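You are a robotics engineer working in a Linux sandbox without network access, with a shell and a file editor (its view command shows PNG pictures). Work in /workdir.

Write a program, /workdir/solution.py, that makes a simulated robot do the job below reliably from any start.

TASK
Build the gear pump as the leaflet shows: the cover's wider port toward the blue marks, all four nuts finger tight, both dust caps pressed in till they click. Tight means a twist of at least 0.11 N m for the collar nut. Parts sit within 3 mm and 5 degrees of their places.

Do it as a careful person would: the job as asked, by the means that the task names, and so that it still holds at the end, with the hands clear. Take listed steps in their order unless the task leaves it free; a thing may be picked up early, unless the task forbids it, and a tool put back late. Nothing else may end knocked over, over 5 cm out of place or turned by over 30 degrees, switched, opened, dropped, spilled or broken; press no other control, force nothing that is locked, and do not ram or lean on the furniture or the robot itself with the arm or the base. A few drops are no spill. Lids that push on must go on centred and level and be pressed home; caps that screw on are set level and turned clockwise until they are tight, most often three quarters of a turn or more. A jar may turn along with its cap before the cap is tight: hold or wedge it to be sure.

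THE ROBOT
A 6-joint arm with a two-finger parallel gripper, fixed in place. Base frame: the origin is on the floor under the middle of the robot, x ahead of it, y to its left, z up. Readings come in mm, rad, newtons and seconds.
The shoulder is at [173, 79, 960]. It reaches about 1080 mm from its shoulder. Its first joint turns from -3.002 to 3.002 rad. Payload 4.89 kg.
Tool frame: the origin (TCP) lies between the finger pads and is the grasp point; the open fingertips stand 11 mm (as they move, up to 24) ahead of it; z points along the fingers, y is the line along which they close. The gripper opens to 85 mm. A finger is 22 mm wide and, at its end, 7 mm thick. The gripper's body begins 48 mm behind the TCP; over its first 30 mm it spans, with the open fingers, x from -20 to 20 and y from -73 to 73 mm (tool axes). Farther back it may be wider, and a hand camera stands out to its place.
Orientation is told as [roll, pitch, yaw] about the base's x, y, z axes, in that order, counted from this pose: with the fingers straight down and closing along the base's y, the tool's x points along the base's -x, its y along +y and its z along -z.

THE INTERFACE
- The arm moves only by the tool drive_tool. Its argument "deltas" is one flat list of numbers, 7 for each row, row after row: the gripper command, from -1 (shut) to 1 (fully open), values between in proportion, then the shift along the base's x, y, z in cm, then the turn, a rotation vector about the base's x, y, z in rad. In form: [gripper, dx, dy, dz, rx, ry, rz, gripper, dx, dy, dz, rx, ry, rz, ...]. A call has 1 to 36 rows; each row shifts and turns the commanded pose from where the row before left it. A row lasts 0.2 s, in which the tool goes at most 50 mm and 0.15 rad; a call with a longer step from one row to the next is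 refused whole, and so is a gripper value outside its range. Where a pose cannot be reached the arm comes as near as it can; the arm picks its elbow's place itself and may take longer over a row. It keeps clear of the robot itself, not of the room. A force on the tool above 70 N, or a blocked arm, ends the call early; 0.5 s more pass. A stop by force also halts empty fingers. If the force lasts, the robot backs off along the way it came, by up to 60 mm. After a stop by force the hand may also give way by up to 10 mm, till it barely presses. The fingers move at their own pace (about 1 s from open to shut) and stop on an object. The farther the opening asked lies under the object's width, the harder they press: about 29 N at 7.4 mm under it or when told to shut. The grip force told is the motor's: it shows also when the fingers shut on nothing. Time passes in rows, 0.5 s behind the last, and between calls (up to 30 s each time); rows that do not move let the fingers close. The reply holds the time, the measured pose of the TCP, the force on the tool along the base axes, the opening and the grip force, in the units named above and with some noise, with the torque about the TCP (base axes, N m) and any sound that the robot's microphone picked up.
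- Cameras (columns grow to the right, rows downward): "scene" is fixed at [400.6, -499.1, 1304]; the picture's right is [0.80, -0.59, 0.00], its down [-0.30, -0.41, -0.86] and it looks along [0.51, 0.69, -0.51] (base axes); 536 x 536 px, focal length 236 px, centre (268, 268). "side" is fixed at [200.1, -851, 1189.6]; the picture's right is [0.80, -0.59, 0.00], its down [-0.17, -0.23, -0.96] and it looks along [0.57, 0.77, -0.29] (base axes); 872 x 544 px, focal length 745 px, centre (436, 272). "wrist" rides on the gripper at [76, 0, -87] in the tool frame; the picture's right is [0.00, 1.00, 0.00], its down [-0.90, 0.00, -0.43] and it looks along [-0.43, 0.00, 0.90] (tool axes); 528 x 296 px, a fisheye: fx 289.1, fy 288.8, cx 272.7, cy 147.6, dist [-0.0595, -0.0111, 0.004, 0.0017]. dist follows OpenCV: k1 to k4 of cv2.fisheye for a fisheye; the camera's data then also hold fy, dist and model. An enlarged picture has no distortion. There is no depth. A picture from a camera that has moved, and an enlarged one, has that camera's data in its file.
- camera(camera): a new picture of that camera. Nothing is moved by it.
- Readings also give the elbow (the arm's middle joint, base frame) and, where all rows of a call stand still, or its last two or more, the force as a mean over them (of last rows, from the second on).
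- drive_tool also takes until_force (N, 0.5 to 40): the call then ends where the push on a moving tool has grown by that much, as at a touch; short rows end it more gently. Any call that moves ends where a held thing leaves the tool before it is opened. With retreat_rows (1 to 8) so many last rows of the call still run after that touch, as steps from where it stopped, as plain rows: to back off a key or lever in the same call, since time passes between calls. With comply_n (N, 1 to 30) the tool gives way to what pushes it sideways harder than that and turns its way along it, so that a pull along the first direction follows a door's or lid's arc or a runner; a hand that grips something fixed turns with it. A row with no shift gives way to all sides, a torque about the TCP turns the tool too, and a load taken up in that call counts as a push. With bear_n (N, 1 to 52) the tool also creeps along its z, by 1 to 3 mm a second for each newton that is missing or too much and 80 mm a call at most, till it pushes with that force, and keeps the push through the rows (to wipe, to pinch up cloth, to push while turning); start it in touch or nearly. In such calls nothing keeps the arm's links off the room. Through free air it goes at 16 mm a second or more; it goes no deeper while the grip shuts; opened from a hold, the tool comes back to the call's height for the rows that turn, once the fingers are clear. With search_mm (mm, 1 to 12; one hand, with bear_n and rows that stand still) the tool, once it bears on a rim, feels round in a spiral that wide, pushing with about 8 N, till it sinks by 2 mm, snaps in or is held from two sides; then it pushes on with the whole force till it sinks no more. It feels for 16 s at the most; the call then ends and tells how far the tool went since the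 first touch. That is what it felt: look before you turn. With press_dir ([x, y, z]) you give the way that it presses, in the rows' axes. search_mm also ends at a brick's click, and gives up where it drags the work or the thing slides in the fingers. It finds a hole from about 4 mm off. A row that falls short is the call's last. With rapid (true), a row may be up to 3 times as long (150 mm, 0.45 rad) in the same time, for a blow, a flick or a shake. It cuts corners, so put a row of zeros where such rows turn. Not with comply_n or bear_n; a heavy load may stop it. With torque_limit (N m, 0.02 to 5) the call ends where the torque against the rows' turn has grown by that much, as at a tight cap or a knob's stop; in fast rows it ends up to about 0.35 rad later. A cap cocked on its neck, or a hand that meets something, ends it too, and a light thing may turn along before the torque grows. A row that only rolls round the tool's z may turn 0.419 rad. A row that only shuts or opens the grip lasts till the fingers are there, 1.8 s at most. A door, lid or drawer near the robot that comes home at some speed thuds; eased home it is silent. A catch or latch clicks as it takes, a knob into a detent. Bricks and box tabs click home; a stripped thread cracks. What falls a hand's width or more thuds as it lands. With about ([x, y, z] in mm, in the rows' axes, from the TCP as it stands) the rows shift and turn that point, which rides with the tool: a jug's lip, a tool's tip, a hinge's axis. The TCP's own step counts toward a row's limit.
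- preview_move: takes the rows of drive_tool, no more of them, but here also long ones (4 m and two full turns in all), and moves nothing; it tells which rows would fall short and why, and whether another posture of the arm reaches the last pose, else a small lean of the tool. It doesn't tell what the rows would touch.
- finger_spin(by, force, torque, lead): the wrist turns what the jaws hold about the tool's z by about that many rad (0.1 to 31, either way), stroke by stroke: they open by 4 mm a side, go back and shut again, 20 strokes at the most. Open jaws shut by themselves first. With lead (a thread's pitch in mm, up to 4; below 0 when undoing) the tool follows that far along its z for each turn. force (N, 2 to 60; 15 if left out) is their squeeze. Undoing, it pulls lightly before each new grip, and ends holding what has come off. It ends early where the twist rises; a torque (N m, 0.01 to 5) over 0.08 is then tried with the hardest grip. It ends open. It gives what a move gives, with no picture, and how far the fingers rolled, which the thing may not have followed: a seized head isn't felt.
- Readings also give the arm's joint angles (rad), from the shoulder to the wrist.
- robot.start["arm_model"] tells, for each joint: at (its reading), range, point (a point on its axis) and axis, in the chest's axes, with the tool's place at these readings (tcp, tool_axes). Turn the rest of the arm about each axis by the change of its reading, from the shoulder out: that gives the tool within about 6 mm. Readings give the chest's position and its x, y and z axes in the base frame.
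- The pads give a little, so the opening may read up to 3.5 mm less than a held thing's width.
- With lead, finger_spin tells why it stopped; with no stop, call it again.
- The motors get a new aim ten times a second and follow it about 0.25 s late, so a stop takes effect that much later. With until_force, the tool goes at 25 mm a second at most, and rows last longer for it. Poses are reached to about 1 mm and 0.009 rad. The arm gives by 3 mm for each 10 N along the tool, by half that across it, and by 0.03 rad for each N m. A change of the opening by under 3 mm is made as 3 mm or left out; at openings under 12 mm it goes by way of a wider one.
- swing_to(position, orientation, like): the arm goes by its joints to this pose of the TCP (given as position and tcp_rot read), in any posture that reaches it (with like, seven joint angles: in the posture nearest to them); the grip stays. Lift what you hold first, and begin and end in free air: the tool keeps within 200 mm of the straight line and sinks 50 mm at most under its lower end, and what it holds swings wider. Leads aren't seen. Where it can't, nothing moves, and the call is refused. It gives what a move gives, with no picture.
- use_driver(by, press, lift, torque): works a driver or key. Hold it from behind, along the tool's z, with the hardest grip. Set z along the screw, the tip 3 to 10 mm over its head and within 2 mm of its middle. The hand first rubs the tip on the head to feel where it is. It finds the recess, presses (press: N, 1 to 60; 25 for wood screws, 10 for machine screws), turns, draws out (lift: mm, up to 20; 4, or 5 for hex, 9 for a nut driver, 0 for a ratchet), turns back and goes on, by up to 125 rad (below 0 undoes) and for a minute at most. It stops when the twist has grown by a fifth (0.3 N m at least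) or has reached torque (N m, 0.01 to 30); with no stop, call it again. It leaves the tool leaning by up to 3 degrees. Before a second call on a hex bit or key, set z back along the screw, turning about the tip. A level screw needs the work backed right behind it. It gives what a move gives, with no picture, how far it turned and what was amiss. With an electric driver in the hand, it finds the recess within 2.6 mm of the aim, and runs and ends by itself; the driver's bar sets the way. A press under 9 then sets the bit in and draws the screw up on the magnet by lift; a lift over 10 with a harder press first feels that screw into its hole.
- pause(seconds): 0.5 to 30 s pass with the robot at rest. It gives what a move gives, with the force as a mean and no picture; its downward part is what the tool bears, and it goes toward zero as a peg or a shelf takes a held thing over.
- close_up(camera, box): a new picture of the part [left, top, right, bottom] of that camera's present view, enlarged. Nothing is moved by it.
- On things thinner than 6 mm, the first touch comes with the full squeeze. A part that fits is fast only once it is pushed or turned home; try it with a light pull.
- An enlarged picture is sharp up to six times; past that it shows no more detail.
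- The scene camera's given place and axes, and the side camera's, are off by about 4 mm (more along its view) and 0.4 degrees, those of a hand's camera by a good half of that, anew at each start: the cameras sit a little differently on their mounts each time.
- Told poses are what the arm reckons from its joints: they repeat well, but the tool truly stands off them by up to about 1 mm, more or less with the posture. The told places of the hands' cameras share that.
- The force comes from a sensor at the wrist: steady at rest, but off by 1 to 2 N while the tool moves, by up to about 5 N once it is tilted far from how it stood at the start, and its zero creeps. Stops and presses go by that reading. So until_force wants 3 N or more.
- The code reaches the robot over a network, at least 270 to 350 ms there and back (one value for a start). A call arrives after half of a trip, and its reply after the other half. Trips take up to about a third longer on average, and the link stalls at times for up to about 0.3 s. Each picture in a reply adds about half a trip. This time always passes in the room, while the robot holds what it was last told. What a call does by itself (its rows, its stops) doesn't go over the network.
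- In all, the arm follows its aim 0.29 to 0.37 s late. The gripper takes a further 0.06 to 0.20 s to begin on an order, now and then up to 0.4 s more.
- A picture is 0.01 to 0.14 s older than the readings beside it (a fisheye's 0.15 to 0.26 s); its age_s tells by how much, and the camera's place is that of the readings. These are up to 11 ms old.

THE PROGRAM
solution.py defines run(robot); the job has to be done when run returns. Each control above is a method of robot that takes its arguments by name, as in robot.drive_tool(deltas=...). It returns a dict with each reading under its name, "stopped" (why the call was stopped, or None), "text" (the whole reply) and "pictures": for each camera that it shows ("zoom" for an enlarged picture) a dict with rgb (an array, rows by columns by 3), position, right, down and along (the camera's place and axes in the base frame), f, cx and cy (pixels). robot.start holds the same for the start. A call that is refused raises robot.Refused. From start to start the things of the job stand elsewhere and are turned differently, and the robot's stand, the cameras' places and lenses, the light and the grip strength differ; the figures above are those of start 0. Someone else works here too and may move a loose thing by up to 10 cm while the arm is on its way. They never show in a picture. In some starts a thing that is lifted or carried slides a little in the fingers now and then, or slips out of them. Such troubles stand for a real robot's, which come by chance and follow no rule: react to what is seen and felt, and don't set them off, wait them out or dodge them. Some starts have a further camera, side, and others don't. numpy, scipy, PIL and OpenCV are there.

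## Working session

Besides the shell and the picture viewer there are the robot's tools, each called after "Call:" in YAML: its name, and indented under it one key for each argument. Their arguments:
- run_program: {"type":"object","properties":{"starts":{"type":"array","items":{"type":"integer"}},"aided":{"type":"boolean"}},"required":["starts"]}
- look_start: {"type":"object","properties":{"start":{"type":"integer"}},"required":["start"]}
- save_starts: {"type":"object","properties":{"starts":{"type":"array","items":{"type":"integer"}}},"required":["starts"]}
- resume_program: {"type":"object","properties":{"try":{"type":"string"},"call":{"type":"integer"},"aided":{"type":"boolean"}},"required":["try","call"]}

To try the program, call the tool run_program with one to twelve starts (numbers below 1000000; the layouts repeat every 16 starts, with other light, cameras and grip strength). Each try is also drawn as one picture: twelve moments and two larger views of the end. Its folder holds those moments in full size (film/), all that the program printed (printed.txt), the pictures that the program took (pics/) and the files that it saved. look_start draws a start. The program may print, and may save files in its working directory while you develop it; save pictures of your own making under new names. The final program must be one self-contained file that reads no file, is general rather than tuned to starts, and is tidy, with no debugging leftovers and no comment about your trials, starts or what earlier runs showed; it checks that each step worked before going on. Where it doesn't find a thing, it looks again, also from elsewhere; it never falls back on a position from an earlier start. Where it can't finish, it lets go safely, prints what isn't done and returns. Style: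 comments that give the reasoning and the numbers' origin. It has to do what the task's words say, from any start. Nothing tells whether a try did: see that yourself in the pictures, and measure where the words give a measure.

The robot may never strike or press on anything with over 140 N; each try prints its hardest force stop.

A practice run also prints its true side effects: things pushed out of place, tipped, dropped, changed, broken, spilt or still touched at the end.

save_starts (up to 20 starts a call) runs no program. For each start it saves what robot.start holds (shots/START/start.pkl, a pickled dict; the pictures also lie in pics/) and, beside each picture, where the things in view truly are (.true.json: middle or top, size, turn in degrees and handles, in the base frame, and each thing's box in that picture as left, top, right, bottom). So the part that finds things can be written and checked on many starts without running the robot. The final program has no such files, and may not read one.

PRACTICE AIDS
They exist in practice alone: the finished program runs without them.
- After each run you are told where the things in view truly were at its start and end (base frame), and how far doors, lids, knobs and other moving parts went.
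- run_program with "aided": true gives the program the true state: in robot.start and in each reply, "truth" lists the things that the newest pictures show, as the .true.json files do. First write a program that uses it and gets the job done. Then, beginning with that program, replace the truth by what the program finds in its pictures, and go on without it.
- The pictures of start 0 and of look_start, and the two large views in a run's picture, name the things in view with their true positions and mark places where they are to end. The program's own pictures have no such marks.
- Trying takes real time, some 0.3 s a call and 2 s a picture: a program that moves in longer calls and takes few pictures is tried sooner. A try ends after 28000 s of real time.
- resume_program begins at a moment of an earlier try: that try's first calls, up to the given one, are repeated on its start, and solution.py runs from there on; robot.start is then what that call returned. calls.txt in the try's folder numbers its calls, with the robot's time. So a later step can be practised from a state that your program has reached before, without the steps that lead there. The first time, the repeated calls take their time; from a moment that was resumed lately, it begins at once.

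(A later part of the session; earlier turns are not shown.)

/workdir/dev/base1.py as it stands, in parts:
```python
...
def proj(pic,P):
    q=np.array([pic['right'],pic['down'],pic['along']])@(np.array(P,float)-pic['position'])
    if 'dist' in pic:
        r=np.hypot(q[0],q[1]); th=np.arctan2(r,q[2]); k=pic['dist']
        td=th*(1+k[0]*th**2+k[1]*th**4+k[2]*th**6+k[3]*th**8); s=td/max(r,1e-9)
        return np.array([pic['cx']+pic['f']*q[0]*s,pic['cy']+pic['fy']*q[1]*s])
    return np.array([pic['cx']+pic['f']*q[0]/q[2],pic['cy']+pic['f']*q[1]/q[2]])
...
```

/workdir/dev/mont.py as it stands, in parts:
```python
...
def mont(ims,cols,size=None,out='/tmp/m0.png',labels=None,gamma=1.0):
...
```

View /tmp/m0.png

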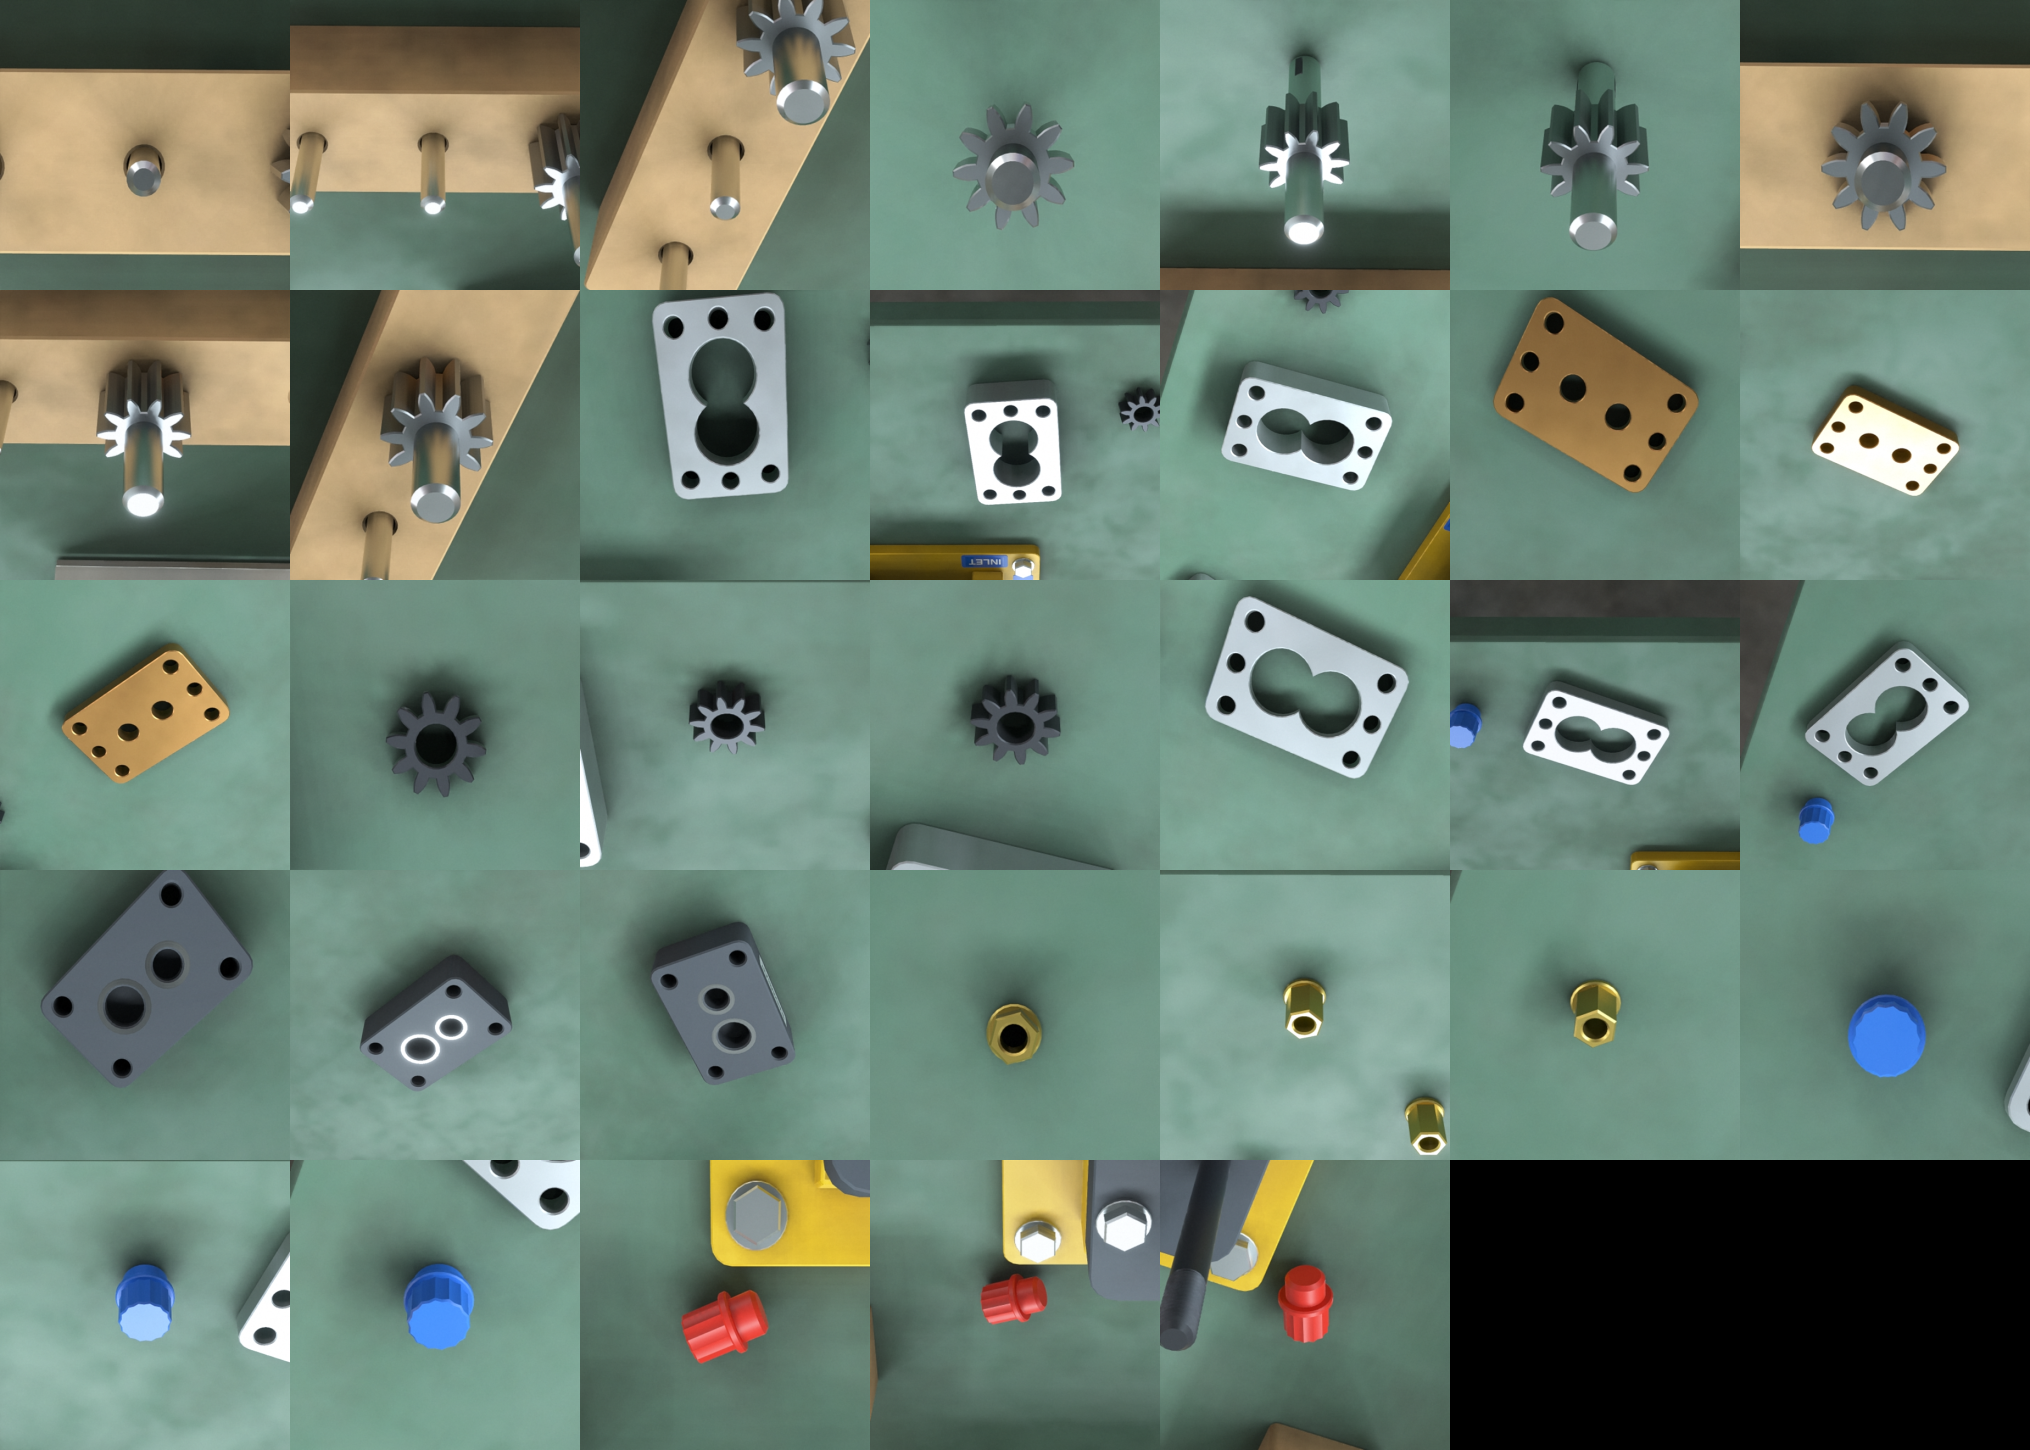

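```bash
cd /workdir; cat > dev/ortho.py <<'EOF'
import numpy as np,cv2
def projN(pic,P):
    q=(P-pic['position'])@np.array([pic['right'],pic['down'],pic['along']]).T
    if 'dist' in pic:
        r=np.hypot(q[...,0],q[...,1]); th=np.arctan2(r,q[...,2]); k=pic['dist']
        s=th*(1+k[0]*th**2+k[1]*th**4+k[2]*th**6+k[3]*th**8)/np.maximum(r,1e-9)
        return np.stack([pic['cx']+pic['f']*q[...,0]*s,pic['cy']+pic['fy']*q[...,1]*s],-1)
    return np.stack([pic['cx']+pic['f']*q[...,0]/q[...,2],pic['cy']+pic['f']*q[...,1]/q[...,2]],-1)
def plane(pic,c,ex,ey,hx,hy,res,grid=5,gamma=0.7):
    xs=np.arange(-hx,hx,res)+res/2; ys=-(np.arange(-hy,hy,res)+res/2)
    P=np.array(c,float)+xs[None,:,None]*np.array(ex,float)+ys[:,None,None]*np.array(ey,float)
    u=projN(pic,P).astype(np.float32)-0.5
    im=cv2.remap(pic['rgb'],u[...,0],u[...,1],cv2.INTER_LINEAR)
    im=(255*(im/255.)**gamma).astype(np.uint8)
    if grid:
        ov=im.copy()
        for x in np.arange(-(hx//grid)*grid,hx,grid):
            cv2.line(ov,(int((x+hx)/res),0),(int((x+hx)/res),im.shape[0]),(255,0,0) if x%(2*grid)==0 else (255,255,255),1)
        for y in np.arange(-(hy//grid)*grid,hy,grid):
            cv2.line(ov,(0,int((hy-y)/res)),(im.shape[1],int((hy-y)/res)),(255,0,0) if y%(2*grid)==0 else (255,255,255),1)
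        im=cv2.addWeighted(im,0.7,ov,0.3,0)
        for x in np.arange(-(hx//(2*grid))*2*grid,hx,2*grid): cv2.putText(im,'%d'%x,(int((x+hx)/res)-6,im.shape[0]-3),0,0.35,(255,255,0),1)
        for y in np.arange(-(hy//(2*grid))*2*grid,hy,2*grid): cv2.putText(im,'%d'%y,(0,int((hy-y)/res)+4),0,0.35,(255,255,0),1)
    return im
EOF
python3 - <<'EOF'
import sys,pickle; sys.path.insert(0,'dev')
from base1 import *; from mont import mont; from ortho import *
o=pickle.load(open('runs/006_start1/out.pkl','rb'))
mont([e['pic']['rgb'] for e in o[1:7]],3,gamma=0.7)
EOF
```

```text
(no output)
```

View /tmp/m0.png

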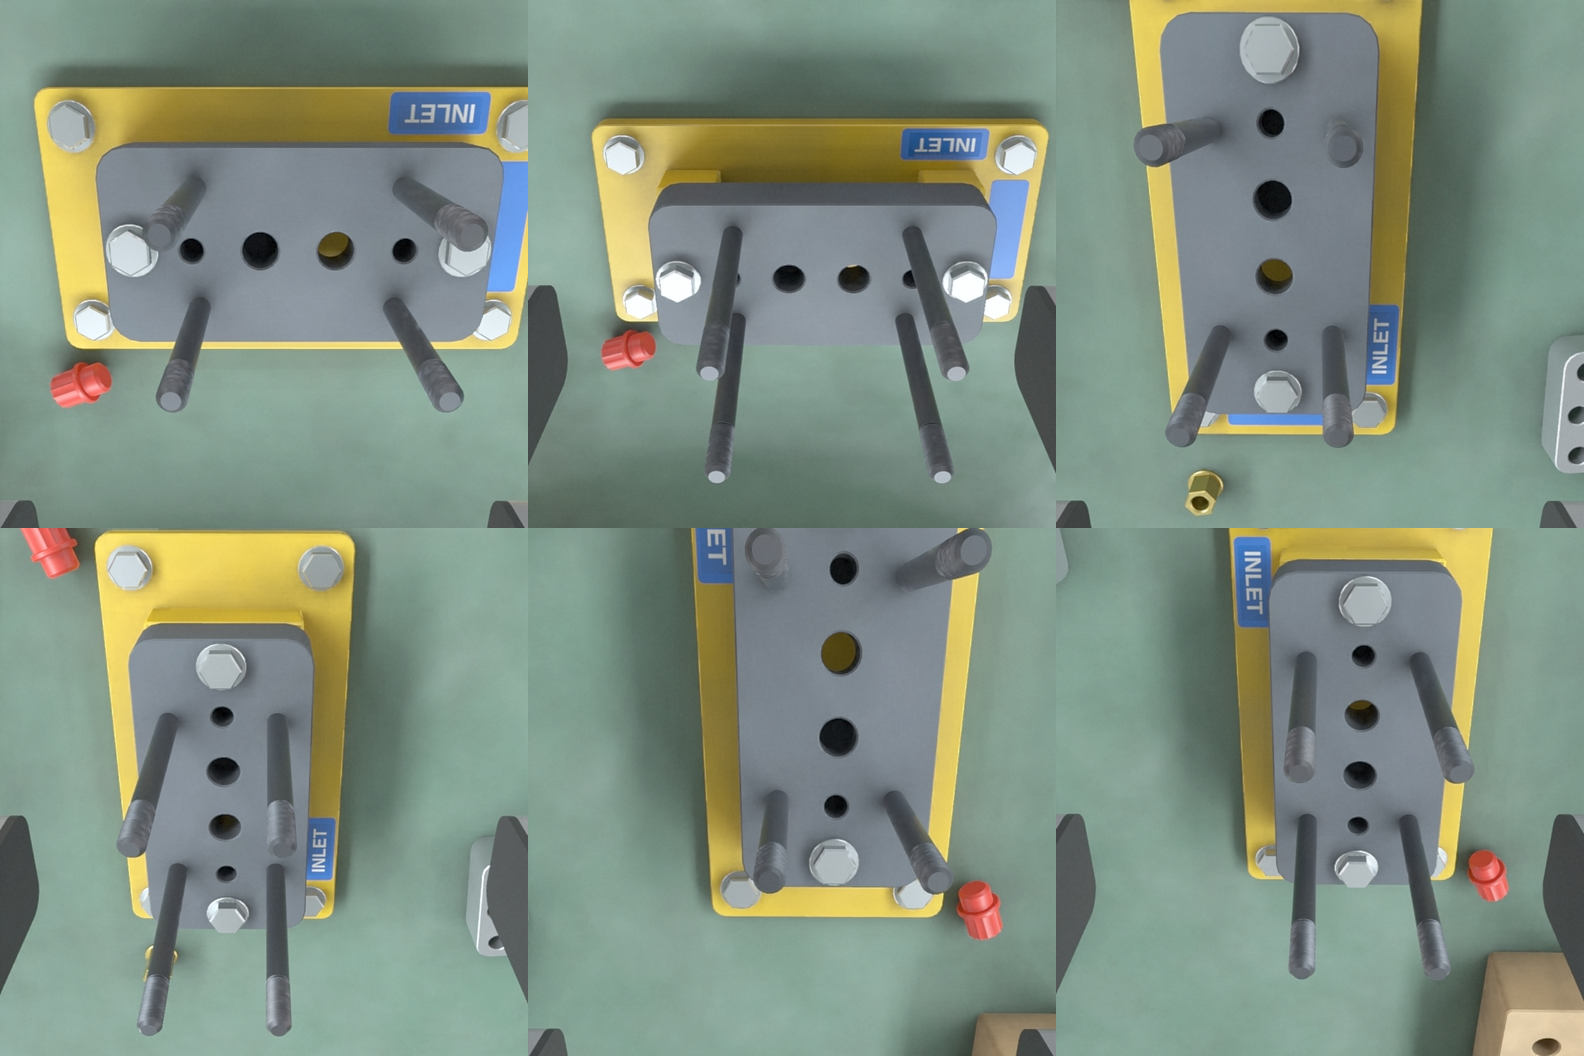

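```bash
cd /workdir; cat > dev/ba0.py <<'EOF'
import sys,pickle; sys.path.insert(0,'dev')
from base1 import *; from mont import mont; from ortho import *
from scipy.optimize import least_squares
np.set_printoptions(suppress=True,precision=2,linewidth=150)
o=pickle.load(open('runs/006_start1/out.pkl','rb'))
obs=[dict(A=(191,250),B=(260,250),C=(335,250),D=(404,250),S1=(159,236),S2=(471,235),S3=(171,401),S4=(449,401),Y1=(68,127),P1=(128,253),P2=(467,253)),
dict(B=(789,278),C=(853,278),S1=(709,373),S2=(957,373),S3=(717,477),S4=(942,477),Y1=(622,158),P1=(677,285),P2=(966,285)),
dict(A=(1270,122),B=(1272,199),C=(1274,275),D=(1276,340),S3=(1150,148),S1=(1345,147),S4=(1181,433),S2=(1338,434),P1=(1269,48),P2=(1277,393)),
dict(A=(221,716),B=(223,771),C=(224,826),D=(226,873),S3=(129,847),S1=(283,847),S4=(149,1028),S2=(278,1028),P1=(221,668),P2=(228,918),Y1=(321,570)),
dict(D=(844,568),C=(841,653),B=(838,736),A=(836,806),S2=(763,549),S4=(974,549),S1=(769,879),S3=(937,880),P1=(833,864)),
dict(D=(1364,656),C=(1362,715),B=(1360,774),A=(1358,825),S2=(1299,772),S4=(1462,772),S1=(1301,971),S3=(1438,971),P2=(1365,604),P1=(1356,872))]
names=sorted({k for d in obs for k in d})
def fix(pic,m):
    C=np.array([pic['right'],pic['down'],pic['along']]).T
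    q=dict(pic); q['position']=pic['position']+C@m[:3]; C=C@Rot.from_rotvec(m[3:6]).as_matrix()
    q['right'],q['down'],q['along']=C.T; return q
def res(x):
    r=[]
    for i,d in enumerate(obs):
        p=fix(o[1+i]['pic'],x)
        for k,u in d.items(): r+=list(projN(p,x[6+3*names.index(k):][:3])-np.mod(u,528)-0.5)
    return np.r_[r,x[:3]/3,x[3:6]/0.005]
x=least_squares(res,np.r_[np.zeros(6),np.tile([715,-12,790.],len(names))]).x
print(x[:3],x[3:6]*57.3,np.std(res(x)))
for i,k in enumerate(names): print(k,x[6+3*i:9+3*i])
pickle.dump(x[:6],open('/tmp/m1.pkl','wb'))
P=dict(zip(names,x[6:].reshape(-1,3))); c=(P['A']+P['D'])/2; ex=(P['D']-P['A']); ex[2]=0; ex/=np.linalg.norm(ex); ey=np.cross([0,0,1],ex)
print(c,ex)
mont([plane(fix(o[1]['pic'],x),c,ex,ey,100,55,0.2),plane(fix(o[2]['pic'],x),[c[0],c[1],746],ex,ey,100,55,0.2),
 plane(fix(o[2]['pic'],x),c+ey*33,ex,[0,0,1],100,55,0.2),plane(fix(o[4]['pic'],x),c-ex*66,ey,[0,0,1],100,55,0.2)],2)
EOF
python3 dev/ba0.py
```

```text
[ 0.71 -0.81 -1.7 ] [ 0.18 -0.21  0.15] 0.7550939013831401
A [729.66 -36.46 785.86]
B [729.74 -13.12 785.59]
C [729.88  12.12 785.61]
D [729.87  35.45 785.97]
P1 [729.18 -56.55 790.14]
P2 [729.69  55.25 790.27]
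S1 [709.34 -34.42 861.51]
S2 [709.59  33.46 861.51]
S3 [749.44 -34.4  861.55]
S4 [749.75  33.4  861.42]
Y1 [692.53 -82.17 752.85]
[729.77  -0.51 785.91] [0. 1. 0.]
```

View /tmp/m0.png

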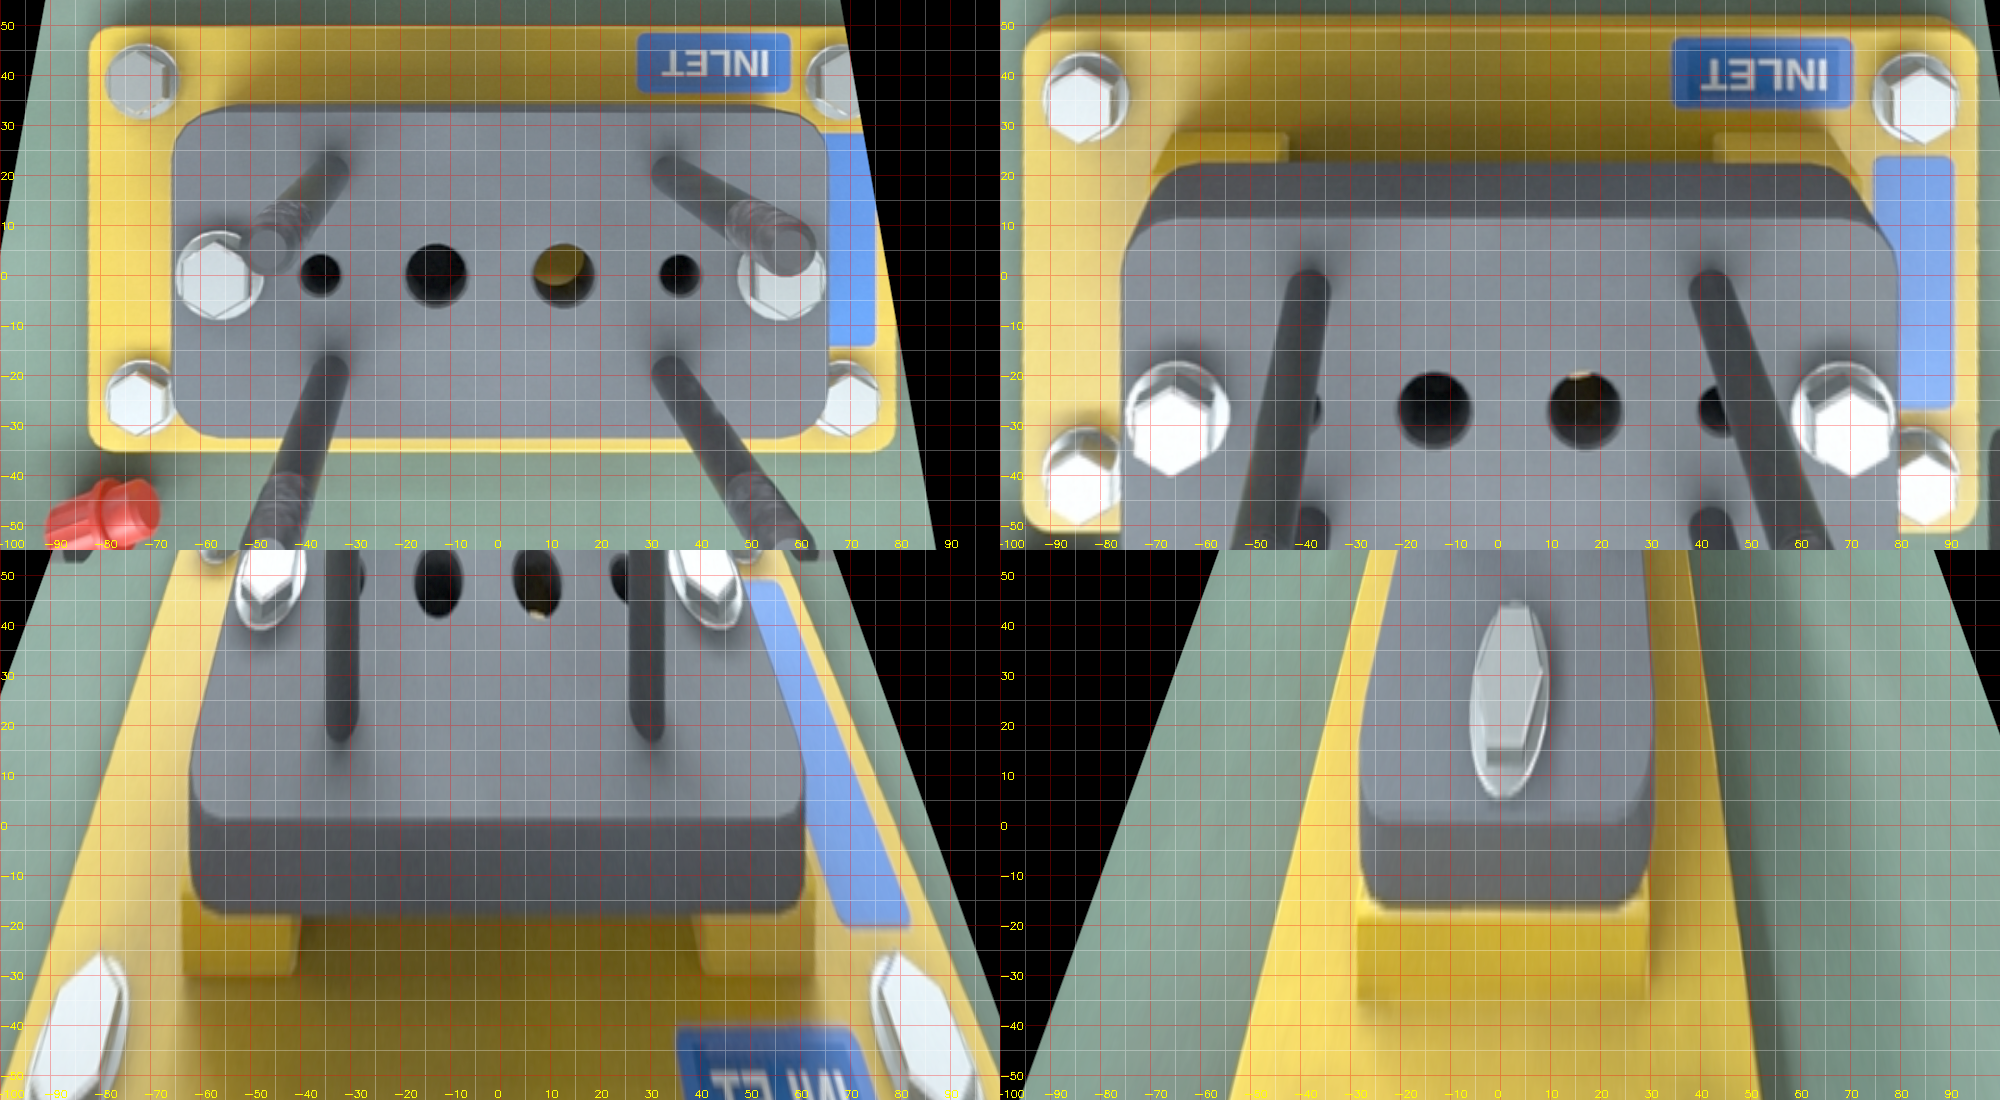

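```bash
cd /workdir; cat > dev/v1.py <<'EOF'
import sys,pickle; sys.path.insert(0,'dev')
from base1 import *; from mont import mont; from ortho import *
o=pickle.load(open('runs/006_start1/out.pkl','rb')); m=pickle.load(open('/tmp/m1.pkl','rb'))
def fix(pic,m):
    C=np.array([pic['right'],pic['down'],pic['along']]).T
    q=dict(pic); q['position']=pic['position']+C@m[:3]; C=C@Rot.from_rotvec(m[3:6]).as_matrix()
    q['right'],q['down'],q['along']=C.T; return q
V={}
for e in o[11:]: V.setdefault(e['tag']['name'],[]).append(e)
def top(n,i,z,hx,hy,res,grid=5):
    e=V[n][i]; t=e['tag']; a=np.radians(t['yaw']); ex=np.array([np.cos(a),np.sin(a),0]); ey=np.cross([0,0,1],ex)
    return plane(fix(e['pic'],m),[t['centre'][0],t['centre'][1],z],ex,ey,hx,hy,res,grid)
def side(n,i,z,hx,hy,res,grid=5):
    e=V[n][i]; t=e['tag']; p=fix(e['pic'],m); d=np.array(t['centre'])-p['position']; d[2]=0; d/=np.linalg.norm(d)
    return plane(p,[t['centre'][0],t['centre'][1],z],np.cross(d,[0,0,1]),[0,0,1],hx,hy,res,grid)
if __name__=='__main__':
  mont([top('thick gear housing',0,760,50,35,0.125),top('centre plate',0,750,50,35,0.125),top('thin gear housing',0,750,50,35,0.125),top('pump cover',0,764,50,35,0.125)],2)
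  mont([top('drive gear',0,795,18,18,0.09,2),top('idler gear',0,801,18,18,0.09,2),top('narrow gear',0,750,18,18,0.09,2),top('collar nut',0,757,18,18,0.09,2),
   top('inlet dust cap',0,763,18,18,0.09,2),top('outlet dust cap',0,749,18,18,0.09,2),side('collar nut',1,750,18,18,0.09,2),side('inlet dust cap',1,750,18,18,0.09,2)],4,out='/tmp/m1.png')
EOF
python3 dev/v1.py
```

```text
(no output)
```

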